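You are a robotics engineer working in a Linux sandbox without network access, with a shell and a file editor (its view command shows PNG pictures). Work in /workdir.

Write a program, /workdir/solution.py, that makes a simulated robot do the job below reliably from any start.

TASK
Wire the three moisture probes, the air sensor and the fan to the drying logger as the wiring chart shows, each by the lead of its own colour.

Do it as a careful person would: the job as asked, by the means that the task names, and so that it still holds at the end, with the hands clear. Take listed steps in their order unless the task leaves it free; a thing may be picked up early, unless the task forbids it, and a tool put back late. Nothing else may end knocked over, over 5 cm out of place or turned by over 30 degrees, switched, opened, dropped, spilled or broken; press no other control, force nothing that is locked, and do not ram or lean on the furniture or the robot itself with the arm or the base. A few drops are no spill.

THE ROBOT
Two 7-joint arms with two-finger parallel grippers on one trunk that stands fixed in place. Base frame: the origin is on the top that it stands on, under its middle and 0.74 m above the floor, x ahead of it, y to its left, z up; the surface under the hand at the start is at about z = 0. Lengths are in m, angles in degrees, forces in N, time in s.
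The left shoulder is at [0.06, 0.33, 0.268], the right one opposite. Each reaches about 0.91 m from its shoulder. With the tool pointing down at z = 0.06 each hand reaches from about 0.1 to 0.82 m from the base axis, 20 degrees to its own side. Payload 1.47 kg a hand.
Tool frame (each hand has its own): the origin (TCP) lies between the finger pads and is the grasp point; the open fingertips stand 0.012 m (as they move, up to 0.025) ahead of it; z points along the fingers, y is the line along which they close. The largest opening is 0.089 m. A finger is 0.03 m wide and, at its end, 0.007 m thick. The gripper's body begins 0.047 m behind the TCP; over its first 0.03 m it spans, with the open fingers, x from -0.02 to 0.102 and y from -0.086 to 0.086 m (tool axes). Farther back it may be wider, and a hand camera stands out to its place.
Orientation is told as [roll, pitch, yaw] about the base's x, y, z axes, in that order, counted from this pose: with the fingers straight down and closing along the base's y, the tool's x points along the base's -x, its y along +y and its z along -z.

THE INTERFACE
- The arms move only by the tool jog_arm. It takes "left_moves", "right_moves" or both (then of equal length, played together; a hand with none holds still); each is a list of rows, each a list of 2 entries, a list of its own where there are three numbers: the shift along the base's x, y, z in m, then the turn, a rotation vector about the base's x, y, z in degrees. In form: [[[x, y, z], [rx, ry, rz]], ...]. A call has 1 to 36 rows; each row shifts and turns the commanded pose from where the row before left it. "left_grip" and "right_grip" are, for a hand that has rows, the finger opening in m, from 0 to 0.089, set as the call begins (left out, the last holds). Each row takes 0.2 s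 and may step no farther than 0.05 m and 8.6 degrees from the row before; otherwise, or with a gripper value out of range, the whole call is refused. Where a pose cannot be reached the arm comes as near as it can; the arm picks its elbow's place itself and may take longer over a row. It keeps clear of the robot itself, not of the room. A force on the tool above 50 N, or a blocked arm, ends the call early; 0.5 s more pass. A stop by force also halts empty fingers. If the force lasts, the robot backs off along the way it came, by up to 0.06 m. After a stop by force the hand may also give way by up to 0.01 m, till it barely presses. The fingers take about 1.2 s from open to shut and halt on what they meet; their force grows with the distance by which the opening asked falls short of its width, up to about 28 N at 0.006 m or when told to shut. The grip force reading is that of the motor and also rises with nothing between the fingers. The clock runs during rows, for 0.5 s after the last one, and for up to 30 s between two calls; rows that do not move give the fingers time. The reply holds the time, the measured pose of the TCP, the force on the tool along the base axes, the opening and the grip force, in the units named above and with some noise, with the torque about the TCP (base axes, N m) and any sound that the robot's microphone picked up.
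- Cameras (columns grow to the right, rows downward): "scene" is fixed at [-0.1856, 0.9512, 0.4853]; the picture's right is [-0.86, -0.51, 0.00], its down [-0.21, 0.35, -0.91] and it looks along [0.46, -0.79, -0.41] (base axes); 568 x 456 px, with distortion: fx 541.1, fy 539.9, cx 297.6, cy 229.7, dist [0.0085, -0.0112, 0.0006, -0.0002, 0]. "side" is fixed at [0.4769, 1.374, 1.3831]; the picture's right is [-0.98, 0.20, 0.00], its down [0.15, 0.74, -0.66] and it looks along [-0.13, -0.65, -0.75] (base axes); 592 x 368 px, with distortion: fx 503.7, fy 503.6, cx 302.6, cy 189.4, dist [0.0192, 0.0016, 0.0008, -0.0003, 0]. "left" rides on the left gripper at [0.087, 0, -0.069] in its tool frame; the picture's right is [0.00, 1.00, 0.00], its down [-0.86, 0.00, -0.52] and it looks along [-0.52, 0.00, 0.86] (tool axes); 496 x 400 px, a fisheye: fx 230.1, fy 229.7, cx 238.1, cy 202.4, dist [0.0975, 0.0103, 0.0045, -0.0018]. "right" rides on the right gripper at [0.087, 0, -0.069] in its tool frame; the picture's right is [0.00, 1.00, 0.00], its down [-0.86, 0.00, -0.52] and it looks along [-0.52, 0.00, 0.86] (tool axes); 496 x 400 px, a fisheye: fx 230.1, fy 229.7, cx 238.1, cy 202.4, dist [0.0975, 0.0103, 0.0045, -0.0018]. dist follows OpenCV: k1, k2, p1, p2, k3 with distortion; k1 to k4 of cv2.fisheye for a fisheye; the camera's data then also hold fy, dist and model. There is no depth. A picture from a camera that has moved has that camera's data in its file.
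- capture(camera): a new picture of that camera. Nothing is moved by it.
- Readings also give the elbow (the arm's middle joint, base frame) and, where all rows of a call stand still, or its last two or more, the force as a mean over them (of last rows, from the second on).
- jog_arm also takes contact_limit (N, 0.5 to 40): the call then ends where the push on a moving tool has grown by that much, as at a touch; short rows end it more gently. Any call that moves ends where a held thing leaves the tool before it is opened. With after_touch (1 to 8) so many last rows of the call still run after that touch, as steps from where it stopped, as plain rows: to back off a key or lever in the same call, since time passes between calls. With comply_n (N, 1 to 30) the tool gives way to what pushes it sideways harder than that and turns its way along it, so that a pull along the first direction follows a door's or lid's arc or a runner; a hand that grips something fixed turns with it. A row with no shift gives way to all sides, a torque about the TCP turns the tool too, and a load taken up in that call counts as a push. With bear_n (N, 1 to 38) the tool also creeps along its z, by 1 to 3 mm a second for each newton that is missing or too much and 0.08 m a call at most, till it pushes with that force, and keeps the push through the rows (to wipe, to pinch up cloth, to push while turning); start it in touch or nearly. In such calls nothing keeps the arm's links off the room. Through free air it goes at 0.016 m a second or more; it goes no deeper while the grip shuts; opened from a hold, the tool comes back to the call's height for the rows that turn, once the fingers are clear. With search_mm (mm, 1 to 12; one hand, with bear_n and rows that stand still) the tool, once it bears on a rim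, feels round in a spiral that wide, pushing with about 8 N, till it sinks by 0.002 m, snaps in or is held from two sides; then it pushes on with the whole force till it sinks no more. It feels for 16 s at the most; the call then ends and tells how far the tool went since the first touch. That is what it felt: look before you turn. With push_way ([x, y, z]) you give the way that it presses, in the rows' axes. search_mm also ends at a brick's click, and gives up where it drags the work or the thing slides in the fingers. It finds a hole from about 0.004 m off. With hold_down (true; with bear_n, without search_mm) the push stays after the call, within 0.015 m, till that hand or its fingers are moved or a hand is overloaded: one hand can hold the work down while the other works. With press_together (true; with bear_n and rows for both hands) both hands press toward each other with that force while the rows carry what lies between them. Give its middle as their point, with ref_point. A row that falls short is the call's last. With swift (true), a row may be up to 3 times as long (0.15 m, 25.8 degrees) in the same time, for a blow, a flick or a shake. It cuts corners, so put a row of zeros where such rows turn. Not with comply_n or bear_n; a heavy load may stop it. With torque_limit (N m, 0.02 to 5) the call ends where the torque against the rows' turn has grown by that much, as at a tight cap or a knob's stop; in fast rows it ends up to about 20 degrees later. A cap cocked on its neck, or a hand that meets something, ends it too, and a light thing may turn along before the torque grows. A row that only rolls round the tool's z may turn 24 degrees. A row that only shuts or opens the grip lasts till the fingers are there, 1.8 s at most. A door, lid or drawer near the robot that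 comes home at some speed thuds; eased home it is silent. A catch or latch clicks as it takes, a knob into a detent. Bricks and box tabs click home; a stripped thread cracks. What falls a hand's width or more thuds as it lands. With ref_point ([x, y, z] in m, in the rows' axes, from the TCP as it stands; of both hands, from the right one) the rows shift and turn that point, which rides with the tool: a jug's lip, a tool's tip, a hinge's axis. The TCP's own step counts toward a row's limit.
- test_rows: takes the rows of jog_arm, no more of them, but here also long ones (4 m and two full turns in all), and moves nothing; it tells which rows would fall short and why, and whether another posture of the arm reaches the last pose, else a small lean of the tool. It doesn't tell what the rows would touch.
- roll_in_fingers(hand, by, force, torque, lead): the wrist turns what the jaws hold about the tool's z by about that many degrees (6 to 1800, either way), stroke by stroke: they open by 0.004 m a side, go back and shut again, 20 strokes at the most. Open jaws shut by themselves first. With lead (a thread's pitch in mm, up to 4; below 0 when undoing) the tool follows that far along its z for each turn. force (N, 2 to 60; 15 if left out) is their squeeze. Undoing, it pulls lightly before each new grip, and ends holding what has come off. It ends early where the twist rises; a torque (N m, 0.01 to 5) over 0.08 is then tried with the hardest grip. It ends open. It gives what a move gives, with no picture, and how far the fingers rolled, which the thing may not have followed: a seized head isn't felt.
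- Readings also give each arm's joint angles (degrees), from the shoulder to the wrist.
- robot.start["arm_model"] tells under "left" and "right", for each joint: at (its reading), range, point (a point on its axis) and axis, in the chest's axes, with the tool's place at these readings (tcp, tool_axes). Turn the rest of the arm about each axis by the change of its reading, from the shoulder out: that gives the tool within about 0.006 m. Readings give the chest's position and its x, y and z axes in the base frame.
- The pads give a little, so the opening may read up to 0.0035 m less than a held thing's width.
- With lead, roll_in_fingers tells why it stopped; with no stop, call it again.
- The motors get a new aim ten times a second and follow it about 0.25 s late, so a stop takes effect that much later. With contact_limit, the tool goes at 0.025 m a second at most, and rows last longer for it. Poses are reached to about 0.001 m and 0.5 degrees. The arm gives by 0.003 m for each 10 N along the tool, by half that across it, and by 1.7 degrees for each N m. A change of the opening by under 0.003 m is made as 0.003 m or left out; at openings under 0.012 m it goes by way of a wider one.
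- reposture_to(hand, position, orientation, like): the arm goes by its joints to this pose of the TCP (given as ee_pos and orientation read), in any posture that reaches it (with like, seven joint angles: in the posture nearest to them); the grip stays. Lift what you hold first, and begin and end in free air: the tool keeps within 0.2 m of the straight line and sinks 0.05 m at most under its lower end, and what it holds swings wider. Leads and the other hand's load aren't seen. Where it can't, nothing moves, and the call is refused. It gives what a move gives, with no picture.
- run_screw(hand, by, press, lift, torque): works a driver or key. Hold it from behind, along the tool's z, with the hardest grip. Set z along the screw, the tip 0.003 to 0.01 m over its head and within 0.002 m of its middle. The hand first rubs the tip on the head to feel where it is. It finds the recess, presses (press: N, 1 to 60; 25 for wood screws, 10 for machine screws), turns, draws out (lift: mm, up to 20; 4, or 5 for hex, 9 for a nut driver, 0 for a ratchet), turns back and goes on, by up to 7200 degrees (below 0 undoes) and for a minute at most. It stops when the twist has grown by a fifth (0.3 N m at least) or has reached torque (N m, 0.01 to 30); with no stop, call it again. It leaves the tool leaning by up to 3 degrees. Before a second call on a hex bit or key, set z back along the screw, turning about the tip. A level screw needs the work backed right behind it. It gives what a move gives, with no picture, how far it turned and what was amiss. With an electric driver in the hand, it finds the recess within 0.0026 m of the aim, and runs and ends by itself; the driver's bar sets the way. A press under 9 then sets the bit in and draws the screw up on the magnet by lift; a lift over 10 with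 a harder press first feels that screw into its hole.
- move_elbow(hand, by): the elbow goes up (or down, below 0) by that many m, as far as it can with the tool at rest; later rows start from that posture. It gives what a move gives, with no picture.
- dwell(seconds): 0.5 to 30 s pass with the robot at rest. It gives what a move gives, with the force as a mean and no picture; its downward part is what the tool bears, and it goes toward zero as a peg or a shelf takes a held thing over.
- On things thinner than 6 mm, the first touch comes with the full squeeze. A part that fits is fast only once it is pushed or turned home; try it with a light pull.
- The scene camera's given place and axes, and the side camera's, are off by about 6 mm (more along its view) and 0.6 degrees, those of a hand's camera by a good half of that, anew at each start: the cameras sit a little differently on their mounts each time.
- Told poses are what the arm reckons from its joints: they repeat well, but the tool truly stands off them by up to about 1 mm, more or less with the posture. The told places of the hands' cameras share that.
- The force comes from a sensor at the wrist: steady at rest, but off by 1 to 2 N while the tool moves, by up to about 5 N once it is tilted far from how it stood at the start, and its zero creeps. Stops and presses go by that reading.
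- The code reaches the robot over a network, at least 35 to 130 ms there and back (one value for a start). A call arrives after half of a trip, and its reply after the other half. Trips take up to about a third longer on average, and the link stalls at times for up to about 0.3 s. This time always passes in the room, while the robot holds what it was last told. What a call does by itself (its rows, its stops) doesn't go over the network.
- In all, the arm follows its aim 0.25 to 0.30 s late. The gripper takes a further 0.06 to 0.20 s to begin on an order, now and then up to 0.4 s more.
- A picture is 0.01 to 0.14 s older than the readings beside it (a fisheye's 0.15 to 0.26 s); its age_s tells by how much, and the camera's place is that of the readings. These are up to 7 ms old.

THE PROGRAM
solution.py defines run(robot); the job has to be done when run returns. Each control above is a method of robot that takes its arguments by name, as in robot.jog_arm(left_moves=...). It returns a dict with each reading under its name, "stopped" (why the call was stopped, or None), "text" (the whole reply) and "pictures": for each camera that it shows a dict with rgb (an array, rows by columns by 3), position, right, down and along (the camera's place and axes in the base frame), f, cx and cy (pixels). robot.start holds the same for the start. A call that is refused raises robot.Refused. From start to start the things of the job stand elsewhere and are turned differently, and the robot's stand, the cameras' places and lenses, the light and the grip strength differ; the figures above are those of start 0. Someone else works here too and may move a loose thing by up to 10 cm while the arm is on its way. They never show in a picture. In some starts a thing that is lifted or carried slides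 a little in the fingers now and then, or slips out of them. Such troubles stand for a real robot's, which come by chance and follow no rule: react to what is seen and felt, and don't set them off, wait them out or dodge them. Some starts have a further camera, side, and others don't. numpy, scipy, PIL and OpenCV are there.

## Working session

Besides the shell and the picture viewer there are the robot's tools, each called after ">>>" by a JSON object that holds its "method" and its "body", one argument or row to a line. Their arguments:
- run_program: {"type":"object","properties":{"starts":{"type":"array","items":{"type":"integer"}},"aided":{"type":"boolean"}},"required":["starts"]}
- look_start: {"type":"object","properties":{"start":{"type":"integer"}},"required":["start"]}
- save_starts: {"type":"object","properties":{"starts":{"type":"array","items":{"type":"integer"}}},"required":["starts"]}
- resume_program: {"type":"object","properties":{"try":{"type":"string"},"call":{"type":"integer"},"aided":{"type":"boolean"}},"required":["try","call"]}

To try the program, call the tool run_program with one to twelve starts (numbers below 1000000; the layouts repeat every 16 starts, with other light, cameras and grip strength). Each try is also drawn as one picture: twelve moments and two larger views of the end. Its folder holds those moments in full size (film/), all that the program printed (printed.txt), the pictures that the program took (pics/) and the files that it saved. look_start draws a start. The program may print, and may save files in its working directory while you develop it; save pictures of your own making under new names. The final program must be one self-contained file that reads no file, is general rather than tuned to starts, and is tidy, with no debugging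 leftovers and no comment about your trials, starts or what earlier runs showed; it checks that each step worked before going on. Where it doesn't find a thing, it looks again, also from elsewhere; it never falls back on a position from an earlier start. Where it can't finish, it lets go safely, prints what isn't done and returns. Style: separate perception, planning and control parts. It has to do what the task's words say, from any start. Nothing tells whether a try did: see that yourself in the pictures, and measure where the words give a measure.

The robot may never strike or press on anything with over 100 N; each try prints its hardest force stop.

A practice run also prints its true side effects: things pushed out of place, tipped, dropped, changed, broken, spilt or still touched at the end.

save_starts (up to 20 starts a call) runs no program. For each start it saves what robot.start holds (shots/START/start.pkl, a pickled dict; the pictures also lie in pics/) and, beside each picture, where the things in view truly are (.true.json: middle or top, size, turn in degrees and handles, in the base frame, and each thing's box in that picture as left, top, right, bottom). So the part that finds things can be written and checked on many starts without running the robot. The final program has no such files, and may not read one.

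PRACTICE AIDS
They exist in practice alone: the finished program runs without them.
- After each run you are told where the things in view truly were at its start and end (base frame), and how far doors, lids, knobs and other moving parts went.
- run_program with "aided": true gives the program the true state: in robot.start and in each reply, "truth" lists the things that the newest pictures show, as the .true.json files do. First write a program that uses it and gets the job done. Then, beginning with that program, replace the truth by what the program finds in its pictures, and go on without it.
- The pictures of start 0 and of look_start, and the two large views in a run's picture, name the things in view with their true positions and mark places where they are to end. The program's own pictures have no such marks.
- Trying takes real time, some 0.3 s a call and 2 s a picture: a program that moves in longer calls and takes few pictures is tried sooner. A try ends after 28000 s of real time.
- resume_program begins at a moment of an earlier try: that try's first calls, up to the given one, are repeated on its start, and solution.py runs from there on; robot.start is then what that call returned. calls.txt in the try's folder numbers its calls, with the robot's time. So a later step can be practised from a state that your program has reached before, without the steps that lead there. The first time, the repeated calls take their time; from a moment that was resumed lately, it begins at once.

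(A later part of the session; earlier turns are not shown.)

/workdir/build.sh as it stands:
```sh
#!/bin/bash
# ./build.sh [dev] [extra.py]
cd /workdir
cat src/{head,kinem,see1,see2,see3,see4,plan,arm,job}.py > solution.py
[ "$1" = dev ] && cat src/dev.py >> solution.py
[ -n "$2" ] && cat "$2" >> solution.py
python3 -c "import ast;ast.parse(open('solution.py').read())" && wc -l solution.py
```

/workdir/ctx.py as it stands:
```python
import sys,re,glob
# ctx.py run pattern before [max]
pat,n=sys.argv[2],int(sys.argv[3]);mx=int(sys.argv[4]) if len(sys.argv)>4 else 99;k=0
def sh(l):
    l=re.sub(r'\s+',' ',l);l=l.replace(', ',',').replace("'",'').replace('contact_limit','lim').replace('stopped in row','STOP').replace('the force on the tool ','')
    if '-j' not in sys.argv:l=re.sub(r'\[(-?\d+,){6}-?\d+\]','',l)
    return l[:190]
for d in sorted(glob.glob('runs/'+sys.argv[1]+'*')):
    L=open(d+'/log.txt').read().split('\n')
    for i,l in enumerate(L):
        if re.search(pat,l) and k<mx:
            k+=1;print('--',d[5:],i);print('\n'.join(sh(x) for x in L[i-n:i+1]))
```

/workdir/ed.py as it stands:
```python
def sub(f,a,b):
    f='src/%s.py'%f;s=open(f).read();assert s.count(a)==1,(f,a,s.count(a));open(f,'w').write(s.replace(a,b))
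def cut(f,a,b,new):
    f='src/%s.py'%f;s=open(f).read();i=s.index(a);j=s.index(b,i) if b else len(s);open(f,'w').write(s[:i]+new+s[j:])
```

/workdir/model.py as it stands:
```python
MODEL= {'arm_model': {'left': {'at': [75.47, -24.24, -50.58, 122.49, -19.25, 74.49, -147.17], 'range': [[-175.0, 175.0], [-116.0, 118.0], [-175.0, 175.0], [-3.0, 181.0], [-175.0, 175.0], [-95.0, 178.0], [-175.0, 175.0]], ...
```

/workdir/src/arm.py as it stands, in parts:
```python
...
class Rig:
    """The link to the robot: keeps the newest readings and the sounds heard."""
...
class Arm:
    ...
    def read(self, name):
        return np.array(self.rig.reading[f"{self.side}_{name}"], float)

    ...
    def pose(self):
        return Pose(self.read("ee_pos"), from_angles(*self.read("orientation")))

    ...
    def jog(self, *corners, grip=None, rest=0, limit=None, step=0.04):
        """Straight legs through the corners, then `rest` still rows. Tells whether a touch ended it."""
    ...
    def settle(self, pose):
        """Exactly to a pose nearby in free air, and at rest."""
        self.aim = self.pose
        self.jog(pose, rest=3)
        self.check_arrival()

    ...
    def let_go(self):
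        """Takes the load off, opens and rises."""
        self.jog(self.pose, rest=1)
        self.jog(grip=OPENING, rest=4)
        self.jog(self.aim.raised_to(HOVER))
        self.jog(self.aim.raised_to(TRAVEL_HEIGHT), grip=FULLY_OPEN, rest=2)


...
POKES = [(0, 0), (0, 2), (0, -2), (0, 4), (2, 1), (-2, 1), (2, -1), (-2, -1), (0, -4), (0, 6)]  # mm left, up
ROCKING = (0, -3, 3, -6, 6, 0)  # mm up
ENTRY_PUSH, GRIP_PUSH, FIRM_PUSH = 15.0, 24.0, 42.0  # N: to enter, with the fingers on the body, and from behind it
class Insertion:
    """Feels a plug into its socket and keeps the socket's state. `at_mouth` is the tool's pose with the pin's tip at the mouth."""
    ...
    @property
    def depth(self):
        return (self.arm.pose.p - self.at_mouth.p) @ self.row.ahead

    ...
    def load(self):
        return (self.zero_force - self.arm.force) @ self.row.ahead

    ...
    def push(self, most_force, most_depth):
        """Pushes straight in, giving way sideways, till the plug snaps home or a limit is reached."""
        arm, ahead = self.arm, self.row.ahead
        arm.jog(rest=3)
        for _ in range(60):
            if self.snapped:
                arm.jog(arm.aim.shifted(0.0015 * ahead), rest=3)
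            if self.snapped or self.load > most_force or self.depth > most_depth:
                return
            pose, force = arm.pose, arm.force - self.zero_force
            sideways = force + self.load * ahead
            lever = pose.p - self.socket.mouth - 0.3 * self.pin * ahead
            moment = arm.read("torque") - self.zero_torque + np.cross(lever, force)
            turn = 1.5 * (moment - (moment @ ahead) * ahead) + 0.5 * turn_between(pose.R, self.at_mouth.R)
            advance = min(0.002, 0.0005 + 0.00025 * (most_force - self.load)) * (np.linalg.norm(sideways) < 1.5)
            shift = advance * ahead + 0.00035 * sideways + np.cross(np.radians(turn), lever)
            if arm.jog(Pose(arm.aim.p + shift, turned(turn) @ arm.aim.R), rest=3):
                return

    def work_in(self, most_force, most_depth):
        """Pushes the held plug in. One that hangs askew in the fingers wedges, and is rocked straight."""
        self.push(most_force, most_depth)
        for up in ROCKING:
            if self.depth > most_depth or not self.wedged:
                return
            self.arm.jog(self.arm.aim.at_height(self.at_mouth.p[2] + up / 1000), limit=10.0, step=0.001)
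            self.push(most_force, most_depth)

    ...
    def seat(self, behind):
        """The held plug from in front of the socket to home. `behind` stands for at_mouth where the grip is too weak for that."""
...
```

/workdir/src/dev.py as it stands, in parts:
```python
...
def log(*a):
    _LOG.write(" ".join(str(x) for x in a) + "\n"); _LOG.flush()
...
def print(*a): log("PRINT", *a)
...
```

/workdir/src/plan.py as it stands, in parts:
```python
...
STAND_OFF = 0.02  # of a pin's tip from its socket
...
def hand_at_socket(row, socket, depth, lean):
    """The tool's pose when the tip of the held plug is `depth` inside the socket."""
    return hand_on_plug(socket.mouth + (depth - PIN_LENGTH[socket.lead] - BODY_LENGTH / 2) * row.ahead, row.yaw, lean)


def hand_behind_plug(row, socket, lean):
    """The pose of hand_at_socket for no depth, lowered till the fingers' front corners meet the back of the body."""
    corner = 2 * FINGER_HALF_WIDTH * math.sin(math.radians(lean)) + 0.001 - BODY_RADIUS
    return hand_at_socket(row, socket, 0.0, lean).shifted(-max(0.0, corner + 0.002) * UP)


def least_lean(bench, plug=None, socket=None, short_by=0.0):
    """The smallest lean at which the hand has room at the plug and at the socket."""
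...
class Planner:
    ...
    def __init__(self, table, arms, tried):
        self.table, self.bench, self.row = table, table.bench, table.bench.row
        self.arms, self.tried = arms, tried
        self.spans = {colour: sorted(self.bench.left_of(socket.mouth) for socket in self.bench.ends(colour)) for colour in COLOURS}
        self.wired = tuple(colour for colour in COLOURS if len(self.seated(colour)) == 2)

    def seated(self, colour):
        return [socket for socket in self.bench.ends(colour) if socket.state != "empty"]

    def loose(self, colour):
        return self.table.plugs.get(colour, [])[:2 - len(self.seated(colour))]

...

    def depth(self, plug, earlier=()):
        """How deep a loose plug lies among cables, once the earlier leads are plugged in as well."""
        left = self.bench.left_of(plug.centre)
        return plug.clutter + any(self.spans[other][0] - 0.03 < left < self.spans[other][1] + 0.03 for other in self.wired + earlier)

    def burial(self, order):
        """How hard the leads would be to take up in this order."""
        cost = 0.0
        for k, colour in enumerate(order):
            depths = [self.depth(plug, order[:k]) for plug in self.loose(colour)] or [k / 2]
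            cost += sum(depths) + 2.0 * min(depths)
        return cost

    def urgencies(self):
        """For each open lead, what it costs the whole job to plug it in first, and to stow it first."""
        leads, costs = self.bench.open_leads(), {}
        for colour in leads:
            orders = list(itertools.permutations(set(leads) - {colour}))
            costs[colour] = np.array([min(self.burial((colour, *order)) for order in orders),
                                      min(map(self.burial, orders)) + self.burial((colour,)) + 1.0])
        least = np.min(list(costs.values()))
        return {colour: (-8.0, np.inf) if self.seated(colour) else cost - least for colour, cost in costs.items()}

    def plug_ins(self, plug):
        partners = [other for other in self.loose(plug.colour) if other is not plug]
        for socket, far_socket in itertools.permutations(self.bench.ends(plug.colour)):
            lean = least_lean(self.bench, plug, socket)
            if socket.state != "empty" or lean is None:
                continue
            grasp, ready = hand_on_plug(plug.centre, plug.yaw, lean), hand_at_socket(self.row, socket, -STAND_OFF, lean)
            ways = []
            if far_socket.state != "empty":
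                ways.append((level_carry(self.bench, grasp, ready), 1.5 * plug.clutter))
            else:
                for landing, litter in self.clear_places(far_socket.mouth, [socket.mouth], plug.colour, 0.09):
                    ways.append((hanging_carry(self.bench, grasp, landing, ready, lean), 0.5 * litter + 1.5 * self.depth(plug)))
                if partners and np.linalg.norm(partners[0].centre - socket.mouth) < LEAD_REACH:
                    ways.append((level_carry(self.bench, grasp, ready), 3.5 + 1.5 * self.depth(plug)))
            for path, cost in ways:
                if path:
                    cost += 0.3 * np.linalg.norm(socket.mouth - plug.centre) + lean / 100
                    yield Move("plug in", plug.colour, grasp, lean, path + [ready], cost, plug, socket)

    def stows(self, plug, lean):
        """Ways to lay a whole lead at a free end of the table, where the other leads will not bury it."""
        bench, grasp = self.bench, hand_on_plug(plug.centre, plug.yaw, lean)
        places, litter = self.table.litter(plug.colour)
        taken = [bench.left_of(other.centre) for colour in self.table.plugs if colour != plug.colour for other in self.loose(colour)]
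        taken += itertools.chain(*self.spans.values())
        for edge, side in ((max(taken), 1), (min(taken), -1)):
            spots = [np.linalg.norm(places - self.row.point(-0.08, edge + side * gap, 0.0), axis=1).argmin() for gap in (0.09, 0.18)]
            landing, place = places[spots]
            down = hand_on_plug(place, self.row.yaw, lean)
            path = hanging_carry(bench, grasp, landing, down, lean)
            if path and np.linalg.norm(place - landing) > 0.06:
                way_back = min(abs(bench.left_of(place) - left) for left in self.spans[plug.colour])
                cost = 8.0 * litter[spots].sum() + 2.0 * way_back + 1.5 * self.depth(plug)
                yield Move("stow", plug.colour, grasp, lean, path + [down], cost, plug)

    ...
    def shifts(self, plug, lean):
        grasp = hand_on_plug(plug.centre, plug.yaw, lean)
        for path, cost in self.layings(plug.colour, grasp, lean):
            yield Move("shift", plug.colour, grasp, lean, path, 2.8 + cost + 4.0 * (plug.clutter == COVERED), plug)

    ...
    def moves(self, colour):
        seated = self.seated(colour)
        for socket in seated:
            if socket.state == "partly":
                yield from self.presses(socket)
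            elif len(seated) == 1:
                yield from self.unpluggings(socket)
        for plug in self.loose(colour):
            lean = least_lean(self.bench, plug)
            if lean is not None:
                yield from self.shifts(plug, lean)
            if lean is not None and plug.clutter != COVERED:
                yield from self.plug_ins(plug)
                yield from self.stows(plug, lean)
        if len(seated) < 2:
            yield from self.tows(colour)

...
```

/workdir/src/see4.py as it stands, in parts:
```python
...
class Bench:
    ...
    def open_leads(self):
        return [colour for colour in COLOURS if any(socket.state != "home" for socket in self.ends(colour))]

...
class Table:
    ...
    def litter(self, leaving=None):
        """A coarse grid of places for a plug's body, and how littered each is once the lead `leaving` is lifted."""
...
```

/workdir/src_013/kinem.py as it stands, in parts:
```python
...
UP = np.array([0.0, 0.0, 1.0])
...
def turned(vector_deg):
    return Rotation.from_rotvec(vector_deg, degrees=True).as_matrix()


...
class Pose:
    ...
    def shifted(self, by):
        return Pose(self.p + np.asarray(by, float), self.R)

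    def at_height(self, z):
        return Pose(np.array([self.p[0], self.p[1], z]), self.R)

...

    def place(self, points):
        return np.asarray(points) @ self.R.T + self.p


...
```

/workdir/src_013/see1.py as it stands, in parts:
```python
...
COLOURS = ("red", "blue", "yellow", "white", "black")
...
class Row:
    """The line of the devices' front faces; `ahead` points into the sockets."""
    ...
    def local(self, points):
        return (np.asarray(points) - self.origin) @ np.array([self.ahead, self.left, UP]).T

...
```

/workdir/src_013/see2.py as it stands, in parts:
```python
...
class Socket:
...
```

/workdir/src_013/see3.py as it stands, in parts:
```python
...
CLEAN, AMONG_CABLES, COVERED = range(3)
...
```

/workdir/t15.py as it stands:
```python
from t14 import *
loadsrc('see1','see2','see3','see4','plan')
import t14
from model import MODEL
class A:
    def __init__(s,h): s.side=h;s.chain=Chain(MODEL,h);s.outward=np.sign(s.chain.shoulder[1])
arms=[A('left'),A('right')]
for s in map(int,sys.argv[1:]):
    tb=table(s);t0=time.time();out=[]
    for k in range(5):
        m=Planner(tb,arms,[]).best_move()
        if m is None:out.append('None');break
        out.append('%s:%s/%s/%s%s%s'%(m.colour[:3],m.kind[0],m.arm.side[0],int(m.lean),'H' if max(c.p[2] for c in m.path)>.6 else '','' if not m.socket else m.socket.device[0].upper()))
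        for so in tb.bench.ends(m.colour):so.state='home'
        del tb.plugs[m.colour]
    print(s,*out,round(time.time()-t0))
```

```bash
cd /workdir && cat > e2.py <<'E'
from ed import *
cut('plan',"    def depth(self","    def plug_ins(",'''    def depth(self, plug, earlier=()):
        """How deep a loose plug lies among cables, once the earlier leads are plugged in as well."""
        ahead, left, _ = self.row.local(plug.centre)
        return plug.clutter + any(low - 0.03 < left < high + 0.03 or math.hypot(ahead, min(abs(left - low), abs(left - high))) < 0.09
                                  for low, high in map(self.spans.get, self.wired + earlier))

    def burial(self, order):
        """How hard the leads would be to take up in this order."""
        cost = 0.0
        for k, colour in enumerate(order):
            depths = [self.depth(plug, order[:k]) for plug, _ in self.within_reach[colour]] or [k / 2]
            cost += 3.0 * min(depths) + (max(depths) if len(depths) == 2 else 0.0)
        return cost

    def urgencies(self):
        """For each open lead, what it costs the whole job to plug it in first, and to stow it first."""
        leads, costs = self.bench.open_leads(), {}
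        for colour in leads:
            orders = list(itertools.permutations(set(leads) - {colour}))
            costs[colour] = np.array([min(self.burial((colour, *order)) for order in orders),
                                      min(map(self.burial, orders)) + self.burial((colour,)) + 1.5])
        least = np.min(list(costs.values()))
        return {colour: (-15.0, np.inf) if self.seated(colour) else 5.0 * (cost - least) for colour, cost in costs.items()}

''')
sub('plan','''        self.wired = tuple(colour for colour in COLOURS if len(self.seated(colour)) == 2)
''','''        self.wired = tuple(colour for colour in COLOURS if len(self.seated(colour)) == 2)
        self.within_reach = {colour: [(plug, lean) for plug in self.loose(colour) if (lean := least_lean(self.bench, plug)) is not None]
                             for colour in COLOURS}
''')
sub('plan','''        for plug in self.loose(colour):
            lean = least_lean(self.bench, plug)
            if lean is not None:
                yield from self.shifts(plug, lean)
            if lean is not None and plug.clutter != COVERED:
''','''        for plug, lean in self.within_reach[colour]:
            yield from self.shifts(plug, lean)
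            if plug.clutter != COVERED:
''')
E
python3 e2.py && ./build.sh dev && (python3 t20.py 0 1 2 3 4 5 6 7 > tmp/a.txt 2>&1 & python3 t20.py 8 9 10 11 12 13 14 15 > tmp/b.txt 2>&1; wait); cat tmp/a.txt tmp/b.txt
```

```text
1639 solution.py
0 red:st/lH0.49(0.4+0.8) yel:to/r(6.3+0.2) yel:pl/l>LH-0.14(0.5+0.3) yel:pl/l>Y(0.1+0.6) bla:pl/l>LH-0.24(0.2+0.3) bla:pl/r>B(0.3+0.1) whi:pl/l>LH-0.20(0.4+0.9) whi:pl/l>W(0.2+0.1) blu:pl/l>BH0.38(0.3+0.3) blu:pl/l>L(0.1+0.6) red:pl/l>RH0.47(0.4+0.1) red:pl/l>L(0.1+0.7) 19
1 whi:st/lH0.54(1.3+1.0) blu:pl/l>BH0.06(0.1+0.7) blu:pl/l>L(0.0+0.1) red:pl/r>LH-0.05(0.5+0.1) red:pl/l>R(0.2+0.6) yel:pl/r>LH-0.17(0.5+0.6) yel:pl/l>Y(0.6+0.3) bla:pl/r>LH-0.19(0.2+0.5) bla:pl/r>B(0.3+1.3) whi:pl/l>LH0.08(0.8+1.8) whi:pl/r>W(0.3+0.6) 24
2 whi:st/lH0.49(1.3+0.5) blu:pl/r>LH0.34(0.2+0.2) blu:pl/l>B(0.0+0.1) yel:pl/r>LH-0.32(0.5+0.6) yel:pl/r>Y(0.2+1.0) red:pl/r>LH0.35(0.2+1.0) red:pl/l>R(0.0+0.1) bla:pl/r>LH-0.32(0.2+0.3) bla:pl/r>B(0.3+0.1) whi:sh/l(3.8+0.1) whi:pl/r>LH-0.25(0.9+1.9) whi:pl/r>W(0.2+0.5) 29
3 red:st/lH0.48(0.4+1.1) bla:pl/r>LH0.01(0.3+0.3) bla:pl/r>B(0.3+0.5) whi:pl/r>LH0.05(0.3+0.2) whi:pl/r>W(0.2+0.6) blu:pl/l>BH0.09(0.1+0.3) blu:pl/r>L(0.0+0.1) red:pl/l>RH0.04(0.2+0.8) red:pl/r>L(0.0+0.1) yel:pl/r>LH-0.34(1.0+1.7) yel:pl/r>Y(0.3+1.2) 22
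4 whi:st/rH-0.41(0.8+1.3) yel:pl/r>LH-0.17(0.4+0.5) yel:pl/l>Y(0.6+0.3) blu:pl/l>BH0.55(0.4+0.7) blu:pl/l>L(0.1+0.9) red:pl/r>LH-0.17(0.5+0.4) red:pl/l>R(0.6+0.6) bla:pl/r>LH-0.19(0.2+0.5) bla:pl/r>B(0.3+1.3) whi:pl/r>LH-0.15(0.7+0.9) whi:pl/r>W(0.2+0.4) 29
5 red:st/rH-0.49(1.3+0.6) bla:pl/r>LH-0.34(0.2+0.3) bla:pl/r>B(0.3+0.1) whi:pl/r>LH0.23(0.4+0.5) whi:pl/r>W(0.3+0.6) blu:pl/r>BH0.19(0.2+0.3) blu:pl/r>L(0.0+0.1) yel:pl/r>YH0.04(0.5+1.6) yel:pl/r>L(0.0+0.8) red:pl/r>LH0.20(0.7+3.6) red:pl/l>R(0.2+0.1) 26
6 yel:st/rH-0.41(1.0+0.9) bla:pl/r>LH-0.19(0.2+0.5) bla:pl/r>B(0.3+1.3) whi:pl/l>LH0.15(0.4+0.4) whi:pl/r>W(0.6+0.6) red:pl/l>LH0.19(0.2+0.5) red:pl/l>R(0.1+0.8) blu:pl/l>BH0.47(0.4+0.8) blu:pl/l>L(0.1+0.9) yel:pl/r>LH0.09(0.8+0.9) yel:pl/l>Y(0.1+0.4) 26
7 whi:st/lH0.48(1.2+0.4) blu:pl/l>BH0.38(0.3+0.3) blu:pl/l>L(0.1+0.6) red:pl/l>LH0.35(0.1+1.0) red:pl/l>R(0.0+0.1) yel:pl/l>LH-0.23(0.5+0.2) yel:pl/l>Y(0.1+0.6) bla:pl/l>LH-0.24(0.2+0.1) bla:pl/r>B(0.3+0.1) whi:sh/l(3.2+1.4) whi:pl/l>LH-0.20(0.4+0.3) whi:pl/l>W(0.2+0.1) 20
8 whi:st/lH0.55(1.4+1.5) red:pl/l>LH0.19(0.2+0.5) red:pl/l>R(0.1+0.8) yel:pl/r>LH-0.10(0.4+0.6) yel:pl/l>Y(0.3+0.2) bla:pl/r>LH-0.19(0.2+0.6) bla:pl/r>B(0.3+1.3) blu:pl/l>BH0.47(0.4+0.8) blu:pl/l>L(0.1+0.9) whi:pl/l>LH0.08(0.8+1.9) whi:pl/r>W(0.3+0.6) 33
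9 whi:st/lH0.48(1.2+0.4) blu:pl/l>BH0.41(0.3+0.2) blu:pl/l>L(0.1+0.6) red:pl/l>LH-0.20(0.5+0.2) red:pl/l>R(0.2+0.9) yel:pl/l>LH-0.20(0.5+0.2) yel:pl/l>Y(0.1+0.6) bla:pl/l>LH-0.24(0.3+0.2) bla:pl/r>B(0.3+0.1) whi:sh/l(3.2+1.4) whi:pl/l>LH-0.20(0.4+0.3) whi:pl/l>W(0.2+0.1) 22
10 red:st/lH0.50(0.4+0.7) bla:pl/l>LH-0.22(0.2+0.1) bla:pl/r>B(0.3+0.1) whi:pl/l>LH-0.20(0.3+0.4) whi:pl/l>W(0.2+0.1) blu:pl/l>BH0.38(0.3+0.3) blu:pl/l>L(0.1+0.6) red:pl/l>RH0.47(0.4+0.2) red:pl/l>L(0.1+0.7) yel:pl/r>LH-0.23(1.3+0.4) yel:pl/l>Y(0.2+0.6) 20
11 red:st/lH0.53(0.7+0.9) bla:pl/r>LH-0.43(0.2+0.5) bla:pl/r>B(0.3+0.1) whi:pl/r>LH0.13(0.3+0.3) whi:pl/r>W(0.2+0.6) blu:pl/l>BH0.17(0.2+0.3) blu:pl/r>L(0.0+0.1) red:pl/l>RH0.18(0.5+0.7) red:pl/r>L(0.1+0.1) yel:pl/r>LH0.09(0.7+3.4) yel:pl/l>Y(0.3+0.2) 26
12 red:st/lH0.48(0.4+1.9) bla:pl/r>LH-0.19(0.2+0.5) bla:pl/r>B(0.3+1.3) whi:pl/l>LH0.07(0.3+0.2) whi:pl/r>W(0.3+0.6) blu:pl/l>BH0.01(0.2+0.6) blu:pl/l>L(0.0+0.1) red:pl/l>RH0.55(0.5+0.4) red:pl/l>L(0.2+0.9) yel:pl/r>LH-0.26(1.2+1.0) yel:pl/r>Y(0.7+0.8) 24
13 red:st/lH0.47(0.4+0.8) bla:pl/l>LH-0.22(0.2+0.1) bla:pl/r>B(0.3+0.1) whi:pl/l>LH-0.20(0.4+0.6) whi:pl/l>W(0.2+0.1) blu:pl/l>BH0.38(0.3+0.3) blu:pl/l>L(0.1+0.6) red:pl/l>RH0.47(0.4+0.1) red:pl/l>L(0.1+0.7) yel:pl/r>LH-0.23(1.3+0.4) yel:pl/l>Y(0.2+0.6) 22
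14 whi:st/lH0.49(1.3+0.5) blu:pl/r>LH0.34(0.2+0.2) blu:pl/l>B(0.0+0.1) red:pl/r>LH0.36(0.2+0.8) red:pl/l>R(0.0+0.1) yel:pl/r>LH-0.28(0.5+0.6) yel:pl/r>Y(0.1+0.9) bla:pl/r>LH-0.40(0.2+0.4) bla:pl/r>B(0.3+0.1) whi:sh/l(3.8+0.1) whi:pl/r>LH-0.25(0.9+1.9) whi:pl/r>W(0.2+0.5) 30
15 red:st/lH0.51(0.4+1.8) bla:pl/r>LH0.01(0.3+0.1) bla:pl/r>B(0.3+0.7) whi:pl/l>LH0.05(0.3+0.3) whi:pl/r>W(0.3+0.6) blu:pl/l>BH0.01(0.2+0.8) blu:pl/l>L(0.0+0.1) red:pl/l>RH0.55(0.5+0.4) red:pl/l>L(0.2+0.9) yel:pl/r>LH0.09(0.8+1.0) yel:pl/l>Y(0.1+0.4) 22
```

```bash
cd /workdir && python3 - <<'E'
from ed import *
sub('plan',"8.0 * litter[spots].sum() + 2.0 * way_back + 1.5 * self.depth(plug)","8.0 * litter[spots].sum() + 12.0 * max(0.0, way_back - 0.22) + 1.5 * self.depth(plug)")
E
./build.sh dev && (python3 t20.py 1 2 4 5 6 > tmp/a.txt 2>&1 & python3 t20.py 7 8 9 14 > tmp/b.txt 2>&1; wait); cat tmp/a.txt tmp/b.txt | sed -E 's/:pl//g'; cat model.py | cut -c1-200 | head -5; sed -n 1091,1095p runs/013_start27/calls.txt | cut -c1-200; ls *.py | tr '\n' ' '
```

```text
1639 solution.py
1 whi:st/lH0.54(5.4+1.0) blu/l>BH0.06(0.1+0.7) blu/l>L(0.0+0.1) red/r>LH-0.05(0.5+0.1) red/l>R(0.2+0.6) yel/r>LH-0.17(0.5+0.6) yel/l>Y(0.6+0.3) bla/r>LH-0.19(0.2+0.5) bla/r>B(0.3+1.3) whi/l>LH0.08(0.8+1.8) whi/r>W(0.3+0.6) 30
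2 whi:st/rH-0.50(2.0+1.2) blu/r>LH0.34(0.2+0.2) blu/l>B(0.0+0.1) yel/r>LH-0.32(0.5+0.6) yel/r>Y(0.2+1.0) red/r>LH0.35(0.2+1.0) red/l>R(0.0+0.1) bla/r>LH-0.32(0.2+0.3) bla/r>B(0.3+0.1) whi/r>LH-0.37(0.3+0.4) whi/r>W(0.2+0.3) 24
4 red:st/lH0.54(0.4+2.0) yel/r>LH-0.17(0.4+0.5) yel/l>Y(0.6+0.3) bla/r>LH-0.19(0.2+0.5) bla/r>B(0.3+1.3) whi/l>LH0.24(0.6+1.0) whi/r>W(1.2+0.9) blu/l>BH0.43(0.4+0.7) blu/l>L(0.1+0.9) red/l>RH0.63(0.5+0.3) red/l>L(0.2+1.0) 26
5 bla/r>LH-0.34(0.2+0.3) bla/r>B(0.3+0.1) whi/r>LH0.23(0.4+0.5) whi/r>W(0.3+0.6) red/r>LH0.24(0.2+0.5) red/l>R(0.1+0.1) blu/l>BH0.41(0.3+0.3) blu/r>L(0.3+0.2) yel/r>LH0.19(0.5+2.9) yel/l>Y(0.3+0.2) 23
6 whi:st/rH-0.46(1.8+1.7) red/l>LH0.19(0.2+0.5) red/l>R(0.1+0.8) blu/l>BH0.47(0.4+0.8) blu/l>L(0.1+0.9) yel/r>LH-0.23(0.6+1.0) yel/r>Y(0.7+0.6) bla/r>LH-0.19(0.4+0.6) bla/r>B(0.3+1.3) whi/r>LH-0.38(0.5+1.3) whi/r>W(0.2+1.2) 32
7 whi:st/lH0.48(4.7+0.4) blu/l>BH0.38(0.3+0.3) blu/l>L(0.1+0.6) red/l>LH0.35(0.1+1.0) red/l>R(0.0+0.1) yel/l>LH-0.23(0.5+0.2) yel/l>Y(0.1+0.6) bla/l>LH-0.24(0.2+0.1) bla/r>B(0.3+0.1) whi:sh/l(3.2+1.4) whi/l>LH-0.20(0.4+0.3) whi/l>W(0.2+0.1) 25
8 bla/r>LH-0.19(0.2+0.6) bla/r>B(0.3+1.3) whi/l>LH0.14(0.4+0.4) whi/r>W(0.6+0.6) red/l>LH0.19(0.2+0.5) red/l>R(0.1+0.8) blu/l>BH0.47(0.4+0.8) blu/l>L(0.1+0.9) yel/r>LH0.09(0.8+1.0) yel/l>Y(0.1+0.4) 22
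9 red:st/lH0.48(1.5+1.4) bla/l>LH-0.21(0.2+0.3) bla/r>B(0.3+0.1) whi/l>LH-0.20(0.4+0.6) whi/l>W(0.2+0.1) blu/l>BH0.38(0.3+0.3) blu/l>L(0.1+0.6) red/l>RH0.47(0.4+0.1) red/l>L(0.1+0.7) yel/l>YH0.01(1.9+0.7) yel/l>L(0.0+0.7) 24
14 whi:st/lH0.49(4.9+0.5) blu/r>LH0.34(0.2+0.2) blu/l>B(0.0+0.1) red/r>LH0.36(0.2+0.8) red/l>R(0.0+0.1) yel/r>LH-0.28(0.5+0.6) yel/r>Y(0.1+0.9) bla/r>LH-0.40(0.2+0.4) bla/r>B(0.3+0.1) whi:sh/l(3.8+0.1) whi/r>LH-0.25(0.9+1.9) whi/r>W(0.2+0.5) 34
MODEL= {'arm_model': {'left': {'at': [75.47, -24.24, -50.58, 122.49, -19.25, 74.49, -147.17], 'range': [[-175.0, 175.0], [-116.0, 118.0], [-175.0, 175.0], [-3.0, 181.0], [-175.0, 175.0], [-95.0, 178.0
1091 2196.4 s jog_arm
1092 2200.7 s jog_arm
1093 2202.4 s jog_arm
1094 2204.7 s jog_arm
1095 2208.2 s jog_arm
brief.py cam.py closeups.py ctx.py e1.py e2.py ed.py exl2.py exlib.py k2.py kin.py model.py montage.py prof.py pv.py solution.py summ.py sv.py t1.py t10.py t11.py t12.py t13.py t14.py t15.py t16.py t17.py t18.py t19.py t2.py t20.py t3.py t4.py t5.py t6.py t7.py t8.py t9.py 
```

```bash
cd /workdir && timeout 500 python3 t18.py 2>&1 | tail -22
```

```text
let go at [ 0.3589 -0.0884  0.0638]
plug in black empty
Trying again: the black plug is not held squarely.
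let go at [ 0.276  -0.1101  0.022 ]
plug in black empty
let go at [ 0.3589 -0.0884  0.0638]
plug in black empty
let go at [ 0.3589 -0.0884  0.0638]
plug in black empty
Trying again: the right fingers closed to 1.0 mm.
let go at [ 0.2651 -0.1665  0.022 ]
plug in black empty
let go at [ 0.359  -0.0881  0.0637]
press empty
```

```bash
cd /workdir && python3 - <<'E'
import pickle,numpy as np
b=pickle.load(open('runs/013_start27/bench.pkl','rb'))
so=[s for s in b['sockets'] if s['device']=='yellow'][0]
print(b['row'],so['mouth'])
open('x_rock.py','w').write(open('model.py').read()+'''
def run(robot):
    class R:
        Refused = robot.Refused
        start = {**robot.start, **MODEL}
        def __getattr__(s, k): return getattr(robot, k)
    rig = Rig(R()); arm = Arm(rig, "left")
    row = Row(np.array(%r), %r); socket = Socket(np.array(%r), "yellow", None, "yellow")
    at_mouth = hand_at_socket(row, socket, 0.0, 0.0).shifted(0.0005 * UP)
    log("POSE", arm.pose.p, at_mouth.p, arm.width)
    try:
        arm.settle(at_mouth.shifted(-STAND_OFF * row.ahead))
        Insertion(arm, row, socket, at_mouth).seat(hand_behind_plug(row, socket, 0.0))
    except Exception: log(traceback.format_exc())
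    log("STATE", socket.state)
    arm.let_go()
'''%(b['row'][0].tolist(),float(b['row'][1]),so['mouth'].tolist()))
E
./build.sh dev x_rock.py; sed -n '/^class Socket/,/^$/p' src/see*.py
```

```text
(array([0.3996913, 0.       , 0.       ]), -0.0012142433655541133) [ 0.39971967 -0.00976877  0.04493675]
1656 solution.py
class Socket:
    mouth: np.ndarray
    device: str
    label: np.ndarray = None
    lead: str = None
    state: str = "empty"  # "empty", "partly" or "home"
```

>>> {"method": "resume_program", "body": {
  "try": "runs/013_start27",
  "call": 1093
}}

```text
start 27: the program ran to its end; ended at 2369 s after 115 calls; force stops 0; side effects: none; picture: runs/014_start27/film.png
truly, at the start (base frame, m): blue lead middle [0.238, 0.228, 0.003]; blue plug middle [0.356, 0.235, 0.007], turned -119.0 degrees; blue plug middle [0.295, 0.125, 0.007], turned -119.0 degrees; white lead middle [0.166, -0.005, 0.003]; white plug middle [0.275, 0.042, 0.007], turned -99.0 degrees; white plug middle [0.256, -0.082, 0.007], turned -99.0 degrees; red lead middle [0.22, -0.191, 0.003]; red plug middle [0.319, -0.126, 0.007], turned -89.0 degrees; red plug middle [0.321, -0.252, 0.007], turned -89.0 degrees; black lead middle [0.229, -0.388, 0.003]; black plug middle [0.312, -0.316, 0.007], turned -84.0 degrees; black plug middle [0.325, -0.442, 0.007], turned -84.0 degrees; yellow lead middle [0.127, -0.501, 0.003]; yellow plug middle [0.241, -0.476, 0.007], turned -109.0 degrees; yellow plug middle [0.203, -0.589, 0.007], turned -107.0 degrees; wiring chart middle [0.624, -0.368, 0.169], turned -100.0 degrees
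truly, at the end (base frame, m): blue lead middle [0.297, 0.004, 0.032]; blue plug middle [0.395, -0.112, 0.045], turned -90.0 degrees; blue plug middle [0.395, 0.085, 0.045], turned -90.0 degrees; white lead middle [0.293, -0.324, 0.029]; white plug middle [0.395, -0.4, 0.045], turned -90.0 degrees; white plug middle [0.395, -0.244, 0.045], turned -90.0 degrees; red lead middle [0.292, 0.03, 0.037]; red plug middle [0.395, -0.156, 0.045], turned -90.0 degrees; red plug middle [0.395, 0.18, 0.045], turned 90.0 degrees; black lead middle [0.3, -0.399, 0.013]; black plug middle [0.385, -0.288, 0.045], turned -90.0 degrees; black plug middle [0.385, -0.52, 0.044], turned -90.0 degrees; yellow lead middle [0.289, -0.079, 0.035]; yellow plug middle [0.395, -0.01, 0.045], turned 90.0 degrees; yellow plug middle [0.395, -0.2, 0.045], turned -90.0 degrees
```

```bash
cd /workdir && grep -vE '^ +jog' runs/014_start27/log.txt; python3 ctx.py 014 'ENTERED' 30 1 | cut -c1-130
```

```text
POSE [ 0.3305 -0.0098  0.0645] [ 0.3507 -0.0098  0.0642] 0.0145
POKED yellow False (15.0, 0.012) 4.9 [-15.5   0.7   2.1]
POKED yellow False (15.0, 0.012) 10.4 [-15.2   0.6   2. ]
POKED yellow False (15.0, 0.012) 10.6 [-16.1   1.2   1.2]
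POKED yellow False (15.0, 0.012) 10.7 [-16.3  -0.2   1. ]
POKED yellow False (15.0, 0.012) 10.7 [-18.9   2.4   7.1]
POKED yellow False (15.0, 0.012) 16.5 [-0.8  0.4  0.7]
ENTERED yellow 16.5
PUSHED yellow False (24.0, 0.0325) 32.9 [-20.9   0.5  -0.2]
PUSHED yellow True (42.0, 0.008) 4.9 [-18.    0.2   1.4]
STATE home
-- 014_start27 71
 jog l 2253.2 [0.3612,-0.0102,0.0673] [0.1,-0.6,0.0] F [-11.27,0.15,2.0] w 0.0145  
 jog l 2254.6 [0.3612,-0.0102,0.0673] [0.0,-0.5,0.0] F [-10.59,-0.79,-0.16] w 0.0145  
 jog l 2256.0 [0.3613,-0.0102,0.0673] [0.1,-0.5,0.0] F [-12.48,0.6,0.96] w 0.0145  
 jog l 2257.5 [0.3613,-0.0102,0.0673] [0.1,-0.5,0.0] F [-13.11,-0.87,0.62] w 0.0145  
 jog l 2258.9 [0.3613,-0.0102,0.0673] [0.0,-0.5,0.0] F [-13.85,-0.58,-0.29] w 0.0145  
 jog l 2260.4 [0.3613,-0.0101,0.0673] [0.0,-0.5,0.0] F [-13.81,-0.5,-0.44] w 0.0145  
 jog l 2261.8 [0.3613,-0.0102,0.0673] [0.0,-0.5,-0.1] F [-15.71,0.9,0.76] w 0.0145  
POKED yellow False (15.0,0.012) 10.6 [-16.1 1.2 1.2]
 jog l 2263.5 [0.3612,-0.0104,0.0671] [0.0,-0.9,0.2] F [-0.6,0.1,-0.1] w 0.0145  {lim: 10.0} STOP 5 (left hand): changed by as muc
 jog l 2264.7 [0.3612,-0.0104,0.067] [0.0,-0.9,0.2] F [-0.23,-0.12,-0.25] w 0.0145  
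 jog l 2266.2 [0.3613,-0.0103,0.0672] [0.0,-0.6,0.1] F [-5.09,1.48,2.11] w 0.0145  
 jog l 2267.6 [0.3613,-0.0103,0.0671] [0.0,-0.6,0.1] F [-2.98,-2.36,-1.74] w 0.0145  
 jog l 2269.0 [0.3613,-0.0103,0.0672] [0.1,-0.6,0.0] F [-4.18,0.45,-0.22] w 0.0145  
 jog l 2270.5 [0.3613,-0.0103,0.0672] [0.2,-0.5,0.0] F [-6.67,0.37,0.64] w 0.0145  
 jog l 2271.9 [0.3614,-0.0103,0.0672] [0.3,-0.5,-0.1] F [-10.86,1.49,2.61] w 0.0145  
 jog l 2273.3 [0.3614,-0.0103,0.0672] [0.3,-0.4,-0.1] F [-10.53,-0.97,0.08] w 0.0145  
 jog l 2274.8 [0.3614,-0.0102,0.0671] [0.1,-0.5,-0.1] F [-11.74,0.44,0.97] w 0.0145  
 jog l 2276.3 [0.3614,-0.0102,0.0671] [-0.1,-0.4,0.0] F [-12.19,0.78,1.36] w 0.0145  
 jog l 2277.7 [0.3614,-0.0101,0.0671] [-0.3,-0.4,0.0] F [-11.35,-1.67,-1.28] w 0.0145  
 jog l 2279.2 [0.3614,-0.0102,0.0671] [0.1,-0.4,0.0] F [-11.08,-0.15,-1.22] w 0.0145  
 jog l 2280.6 [0.3614,-0.0102,0.0671] [0.2,-0.5,0.0] F [-14.34,0.55,1.67] w 0.0145  
 jog l 2282.1 [0.3614,-0.0102,0.0671] [0.1,-0.5,-0.1] F [-13.46,-0.47,-0.26] w 0.0145  
 jog l 2283.5 [0.3614,-0.0102,0.0671] [0.1,-0.5,-0.1] F [-15.92,-0.43,0.57] w 0.0145  
POKED yellow False (15.0,0.012) 10.7 [-16.3 -0.2 1. ]
 jog l 2284.7 [0.3614,-0.0102,0.0669] [0.1,-0.7,-0.1] F [-18.5,2.1,6.4] w 0.0145  {lim: 10.0} 
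 jog l 2286.0 [0.3614,-0.0102,0.0669] [0.1,-0.7,-0.1] F [-18.54,2.13,6.68] w 0.0145  
POKED yellow False (15.0,0.012) 10.7 [-18.9 2.4 7.1]
 jog l 2288.5 [0.3672,-0.0104,0.0619] [-0.3,-1.3,0.5] F [-0.9,0.3,0.5] w 0.0141  {lim: 10.0} STOP 9 (left hand): changed by as muc
 jog l 2289.8 [0.3672,-0.0103,0.0619] [-0.3,-1.3,0.5] F [-0.5,0.15,0.33] w 0.0141  
POKED yellow False (15.0,0.012) 16.5 [-0.8 0.4 0.7]
ENTERED yellow 16.5
```

```bash
cd /workdir && cp src/arm.py tmp/arm_sweep.py && python3 - <<'E'
from ed import *
sub('kinem','''    def place(self, points):''','''    def swung(self, pivot, turn):
        return Pose(pivot + turned(turn) @ (self.p - pivot), turned(turn) @ self.R)

    def place(self, points):''')
sub('arm',"ROCKING = (0, -3, 3, -6, 6, 0)  # mm up","ROCKING = (-4.0, -4.0, 12.0, 4.0, -8.0)  # degrees nose down, each from the last")
sub('arm','''        for up in ROCKING:
            if self.depth > most_depth or not self.wedged:
                return
            self.arm.jog(self.arm.aim.at_height(self.at_mouth.p[2] + up / 1000), limit=10.0, step=0.001)
''','''        for tilt in ROCKING:
            if self.depth > most_depth or not self.wedged:
                return
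            self.at_mouth = self.at_mouth.swung(self.socket.mouth, tilt * self.row.left)
            self.arm.jog(self.arm.aim.swung(self.socket.mouth, tilt * self.row.left), limit=12.0, step=0.001)
''')
E
./build.sh dev x_rock.py
```

```text
1660 solution.py
```

>>> {"method": "resume_program", "body": {
  "try": "runs/013_start27",
  "call": 1093
}}

```text
start 27: the program ran to its end; ended at 2317 s after 80 calls; force stops 0; side effects: none; picture: runs/015_start27/film.png
truly, at the start (base frame, m): blue lead middle [0.238, 0.228, 0.003]; blue plug middle [0.356, 0.235, 0.007], turned -119.0 degrees; blue plug middle [0.295, 0.125, 0.007], turned -119.0 degrees; white lead middle [0.166, -0.005, 0.003]; white plug middle [0.275, 0.042, 0.007], turned -99.0 degrees; white plug middle [0.256, -0.082, 0.007], turned -99.0 degrees; red lead middle [0.22, -0.191, 0.003]; red plug middle [0.319, -0.126, 0.007], turned -89.0 degrees; red plug middle [0.321, -0.252, 0.007], turned -89.0 degrees; black lead middle [0.229, -0.388, 0.003]; black plug middle [0.312, -0.316, 0.007], turned -84.0 degrees; black plug middle [0.325, -0.442, 0.007], turned -84.0 degrees; yellow lead middle [0.127, -0.501, 0.003]; yellow plug middle [0.241, -0.476, 0.007], turned -109.0 degrees; yellow plug middle [0.203, -0.589, 0.007], turned -107.0 degrees; wiring chart middle [0.624, -0.368, 0.169], turned -100.0 degrees
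truly, at the end (base frame, m): blue lead middle [0.297, 0.004, 0.032]; blue plug middle [0.395, -0.112, 0.045], turned -90.0 degrees; blue plug middle [0.395, 0.085, 0.045], turned -90.0 degrees; white lead middle [0.293, -0.324, 0.029]; white plug middle [0.395, -0.4, 0.045], turned -90.0 degrees; white plug middle [0.395, -0.244, 0.045], turned -90.0 degrees; red lead middle [0.292, 0.03, 0.037]; red plug middle [0.395, -0.156, 0.045], turned -90.0 degrees; red plug middle [0.395, 0.18, 0.045], turned 90.0 degrees; black lead middle [0.3, -0.399, 0.013]; black plug middle [0.385, -0.288, 0.045], turned -90.0 degrees; black plug middle [0.385, -0.52, 0.044], turned -90.0 degrees; yellow lead middle [0.288, -0.079, 0.036]; yellow plug middle [0.393, -0.01, 0.045], turned 90.0 degrees; yellow plug middle [0.395, -0.2, 0.045], turned -90.0 degrees
```

```bash
cd /workdir && grep -vE '^ +jog' runs/015_start27/log.txt; grep -n 'STOP\|stopped\|12.0}' runs/015_start27/log.txt | sed -E 's/\[(-?[0-9]+, ){6}-?[0-9]+\]//' | cut -c1-150
```

```text
POSE [ 0.3305 -0.0098  0.0645] [ 0.3507 -0.0098  0.0642] 0.0145
POKED yellow False (15.0, 0.012) 5.1 [-16.8  -0.1   2.5]
POKED yellow False (15.0, 0.012) 10.8 [-15.6   0.6   1.4]
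POKED yellow False (15.0, 0.012) 11.7 [-15.6   0.1  -0.4]
POKED yellow False (15.0, 0.012) 14.4 [-8.5 -1.8 -3.6]
ENTERED yellow 14.4
PUSHED yellow False (24.0, 0.0325) 32.8 [-18.5  -1.5  -1.4]
PUSHED yellow True (42.0, 0.008) 3.2 [-16.7   1.1   1.6]
STATE home
4:    jog l 2199.5 [0.3556, -0.0094, 0.0633] [0.3, 0.0, -0.1] F [-0.7, -0.3, -0.6] w 0.0145  {'contact_limit': 4.0} stopped in row 15 (left hand): the
18:    jog l 2219.9 [0.357, -0.0101, 0.0668] [-0.3, 0.0, 0.1] F [0.0, -0.2, 0.0] w 0.0145  {'contact_limit': 4.0} stopped in row 16 (left hand): the f
34:    jog l 2241.0 [0.3611, -0.0099, 0.0649] [0.0, -4.3, -0.2] F [-11.4, -0.9, -2.4] w 0.0145  {'contact_limit': 12.0}  
40:    jog l 2247.8 [0.3629, -0.0097, 0.0629] [0.0, -7.8, -0.3] F [-8.5, -1.9, -4.2] w 0.0141  {'contact_limit': 12.0}  
```

```bash
cd /workdir && python3 ctx.py 015 'PUSHED yellow True' 14 1 | cut -c1-140;  python3 ctx.py 014 'PUSHED yellow True' 5 1 | cut -c1-140; python3 ctx.py 013_start23 'PUSHED (red|blue|black) True' 4 3 | cut -c1-140
```

```text
-- 015_start27 82
 jog l 2284.5 [0.3813,-0.0099,0.0608] [-0.3,-8.5,0.0] F [-0.4,0.0,-0.1] w 0.0141  
 jog l 2286.4 [0.3813,-0.0099,0.0608] [-0.3,-8.5,0.0] F [-0.08,-0.02,-0.21] w 0.0256  {left_grip: 0.026} 
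 jog l 2289.8 [0.3204,-0.0091,0.0639] [0.1,0.2,-0.1] F [0.0,0.1,-0.2] w 0.0256  {lim: 4.0} 
 jog l 2292.1 [0.3205,-0.0091,0.064] [0.1,0.2,-0.1] F [0.12,-0.01,-0.26] w 0.0097  {left_grip: 0.0095} 
 jog l 2297.3 [0.3538,-0.0096,0.0637] [0.1,0.3,-0.2] F [-3.1,0.0,0.7] w 0.0097  {lim: 4.0} 
 jog l 2298.6 [0.3538,-0.0096,0.0636] [0.1,0.3,-0.2] F [-3.16,0.02,0.6] w 0.0097  
 jog l 2300.0 [0.3538,-0.0099,0.063] [0.3,0.5,-0.2] F [-6.07,1.48,1.48] w 0.0097  
 jog l 2301.4 [0.3538,-0.0095,0.0632] [0.0,0.4,0.1] F [-5.15,-0.65,-0.09] w 0.0097  
 jog l 2302.9 [0.3538,-0.0096,0.0629] [0.4,0.2,-0.3] F [-9.05,0.11,1.01] w 0.0097  
 jog l 2304.3 [0.3538,-0.0096,0.0628] [0.2,0.0,-0.2] F [-13.07,0.76,3.06] w 0.0097  
 jog l 2305.8 [0.3539,-0.0093,0.0634] [-0.1,0.6,-0.1] F [-12.14,0.17,-0.01] w 0.0097  
 jog l 2307.2 [0.3539,-0.0096,0.0631] [0.1,0.4,-0.1] F [-14.6,0.54,1.57] w 0.0097  
 jog l 2308.7 [0.3537,-0.0093,0.063] [0.2,-0.3,-0.2] F [-13.62,-0.22,-0.15] w 0.0097  [heard: snap]
 jog l 2310.1 [0.3539,-0.0096,0.0629] [0.3,-0.1,-0.2] F [-16.57,1.08,1.32] w 0.0097  
PUSHED yellow True (42.0,0.008) 3.2 [-16.7 1.1 1.6]
-- 014_start27 119
 jog l 2356.6 [0.3534,-0.0093,0.0628] [0.0,0.5,-0.4] F [-12.11,-0.25,0.08] w 0.0097  
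 jog l 2358.1 [0.3535,-0.0096,0.0624] [0.2,0.4,-0.1] F [-15.59,0.32,1.24] w 0.0097  
 jog l 2359.5 [0.3536,-0.0104,0.0625] [0.3,0.5,-0.1] F [-18.69,1.73,2.82] w 0.0097  
 jog l 2360.9 [0.3546,-0.0094,0.0628] [0.0,0.3,-0.3] F [-16.2,-0.03,0.12] w 0.0097  [heard: snap]
 jog l 2362.3 [0.3556,-0.0096,0.0624] [0.0,0.4,-0.4] F [-18.08,0.15,1.67] w 0.0097  
PUSHED yellow True (42.0,0.008) 4.9 [-18. 0.2 1.4]
-- 013_start23 166
 jog l 284.1 [0.3781,0.112,0.0639] [0.2,0.3,-0.1] F [-9.51,0.04,0.92] w 0.0143  
 jog l 285.5 [0.3799,0.1119,0.064] [0.2,0.3,-0.1] F [-9.64,-0.38,0.82] w 0.0143  
 jog l 286.9 [0.3818,0.1116,0.0638] [0.2,0.4,0.0] F [-11.14,0.74,1.64] w 0.0143  [heard: snap]
 jog l 288.3 [0.3818,0.1117,0.0638] [0.2,0.4,-0.1] F [-11.07,-1.05,-0.89] w 0.0143  
PUSHED black True (24.0,0.012) 10.5 [-11.3 -1.1 -0.9]
-- 013_start23 245
 jog r 423.6 [0.3699,-0.1203,0.0658] [0.0,-21.8,0.0] F [-17.14,-0.22,0.14] w 0.0139  
 jog r 425.0 [0.3711,-0.1202,0.0657] [0.0,-21.7,0.1] F [-19.31,0.35,1.17] w 0.0139  
 jog r 426.4 [0.3733,-0.1199,0.0661] [0.0,-21.8,-0.6] F [-17.31,-0.74,-0.66] w 0.0139  [heard: snap]
 jog r 427.8 [0.3735,-0.1199,0.0662] [-0.1,-21.6,-0.5] F [-20.09,-1.2,0.89] w 0.0139  
PUSHED black True (24.0,0.012) 10.5 [-19.6 -0.7 0.7]
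-- 013_start23 543
 jog l 920.6 [0.3776,0.485,0.064] [-0.1,0.2,0.0] F [-15.51,0.1,-1.83] w 0.0143  
 jog l 922.0 [0.3804,0.4849,0.0638] [0.0,0.0,0.0] F [-15.56,-0.13,-0.04] w 0.0143  
 jog l 923.4 [0.382,0.4851,0.064] [0.0,0.1,-0.1] F [-15.37,0.98,-2.37] w 0.0143  [heard: snap]
 jog l 924.8 [0.3828,0.4849,0.064] [0.0,0.0,0.0] F [-15.48,1.34,-2.23] w 0.0143  
PUSHED blue True (24.0,0.0325) 31.7 [-15.6 1.1 -0.9]
```

```bash
cd /workdir && python3 - <<'E'
from ed import *
cut('arm','''        """Pushes straight in, giving way sideways''',"            pose, force = arm.pose",'''        """Pushes straight in, giving way sideways, up to a limit or, once the plug has snapped, up to its stop."""
        arm, ahead, latched = self.arm, self.row.ahead, False
        arm.jog(rest=3)
        for _ in range(60):
            if self.snapped and not latched:
                latched, most_force, most_depth = True, min(self.load + 7.0, FIRM_PUSH), self.depth + 0.0025
            if self.load > most_force or self.depth > most_depth:
                return
''')
E
./build.sh dev && timeout 500 python3 t18.py 2>&1 | tail -4; grep -A3 'held thing left' runs/013_start31/log.txt | sed -E 's/\[(-?[0-9]+, ){6}-?[0-9]+\]//' | cut -c1-130
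```

```text
1643 solution.py
let go at [ 0.2651 -0.1665  0.022 ]
plug in black empty
let go at [ 0.359  -0.0881  0.0637]
press empty
    jog l 1154.5 [0.3101, 0.2838, 0.0816] [-0.1, 0.2, 42.4] F [0.0, 1.1, -0.3] w 0.0149  {'contact_limit': 3.0} stopped in row 1 (
    jog l 1155.5 [0.31, 0.2839, 0.0823] [-0.1, 0.1, 42.3] F [0.4, 0.9, -0.7] w 0.0149    
    jog l 1156.9 [0.3023, 0.2836, 0.0821] [-0.5, -0.1, 42.2] F [4.2, 0.1, -2.7] w 0.0152  {'contact_limit': 5.0} stopped in row 1 
    jog l 1158.2 [0.2995, 0.2827, 0.0781] [-0.6, -0.2, 42.1] F [5.2, 0.1, -2.7] w 0.0152  {'contact_limit': 3.0} stopped in row 1 
    jog l 1159.1 [0.2996, 0.2832, 0.0796] [-0.6, -0.2, 42.1] F [6.5, -0.1, -3.5] w 0.0152    
    jog l 1160.1 [0.3067, 0.2825, 0.0793] [0.0, 0.2, 44.1] F [0.2, 1.0, -0.7] w 0.0149  {'contact_limit': 5.0}  
--
    jog l 1238.8 [0.3096, 0.281, 0.0949] [-0.1, 0.3, 41.7] F [4.3, 0.2, -5.8] w 0.0152  {'contact_limit': 5.0} stopped in row 3 (l
PRINT Trying again: the left hand was held up: stopped in row 3 (left hand): the held thing left the tool; the commanded pose is n
    jog l 1239.7 [0.3094, 0.281, 0.0948] [0.1, -0.1, 41.6] F [4.1, 0.2, -5.7] w 0.0152  {'contact_limit': 5.0}  
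    jog l 1241.8 [0.3082, 0.2813, 0.068] [0.2, -0.1, 41.7] F [-0.1, 1.2, -0.3] w 0.0149  {'contact_limit': 3.0} stopped in row 2 (
    jog l 1242.8 [0.309, 0.2809, 0.069] [0.2, -0.2, 41.7] F [-0.2, 1.1, -0.1] w 0.0152    
    jog l 1243.7 [0.2979, 0.2807, 0.0693] [0.0, -0.3, 41.7] F [1.6, 0.7, -0.7] w 0.0152  {'contact_limit': 5.0} stopped in row 1 (
    jog l 1244.9 [0.295, 0.2806, 0.0659] [0.1, -0.2, 41.7] F [3.1, 0.7, -0.9] w 0.0152  {'contact_limit': 3.0} stopped in row 1 (l
    jog l 1246.0 [0.2947, 0.2808, 0.067] [0.0, -0.2, 41.6] F [3.5, 0.4, -1.1] w 0.0152    
    jog l 1248.4 [0.3047, 0.2803, 0.0665] [0.3, -0.1, 43.9] F [-0.3, 1.2, -0.5] w 0.0152  {'contact_limit': 5.0}  
```

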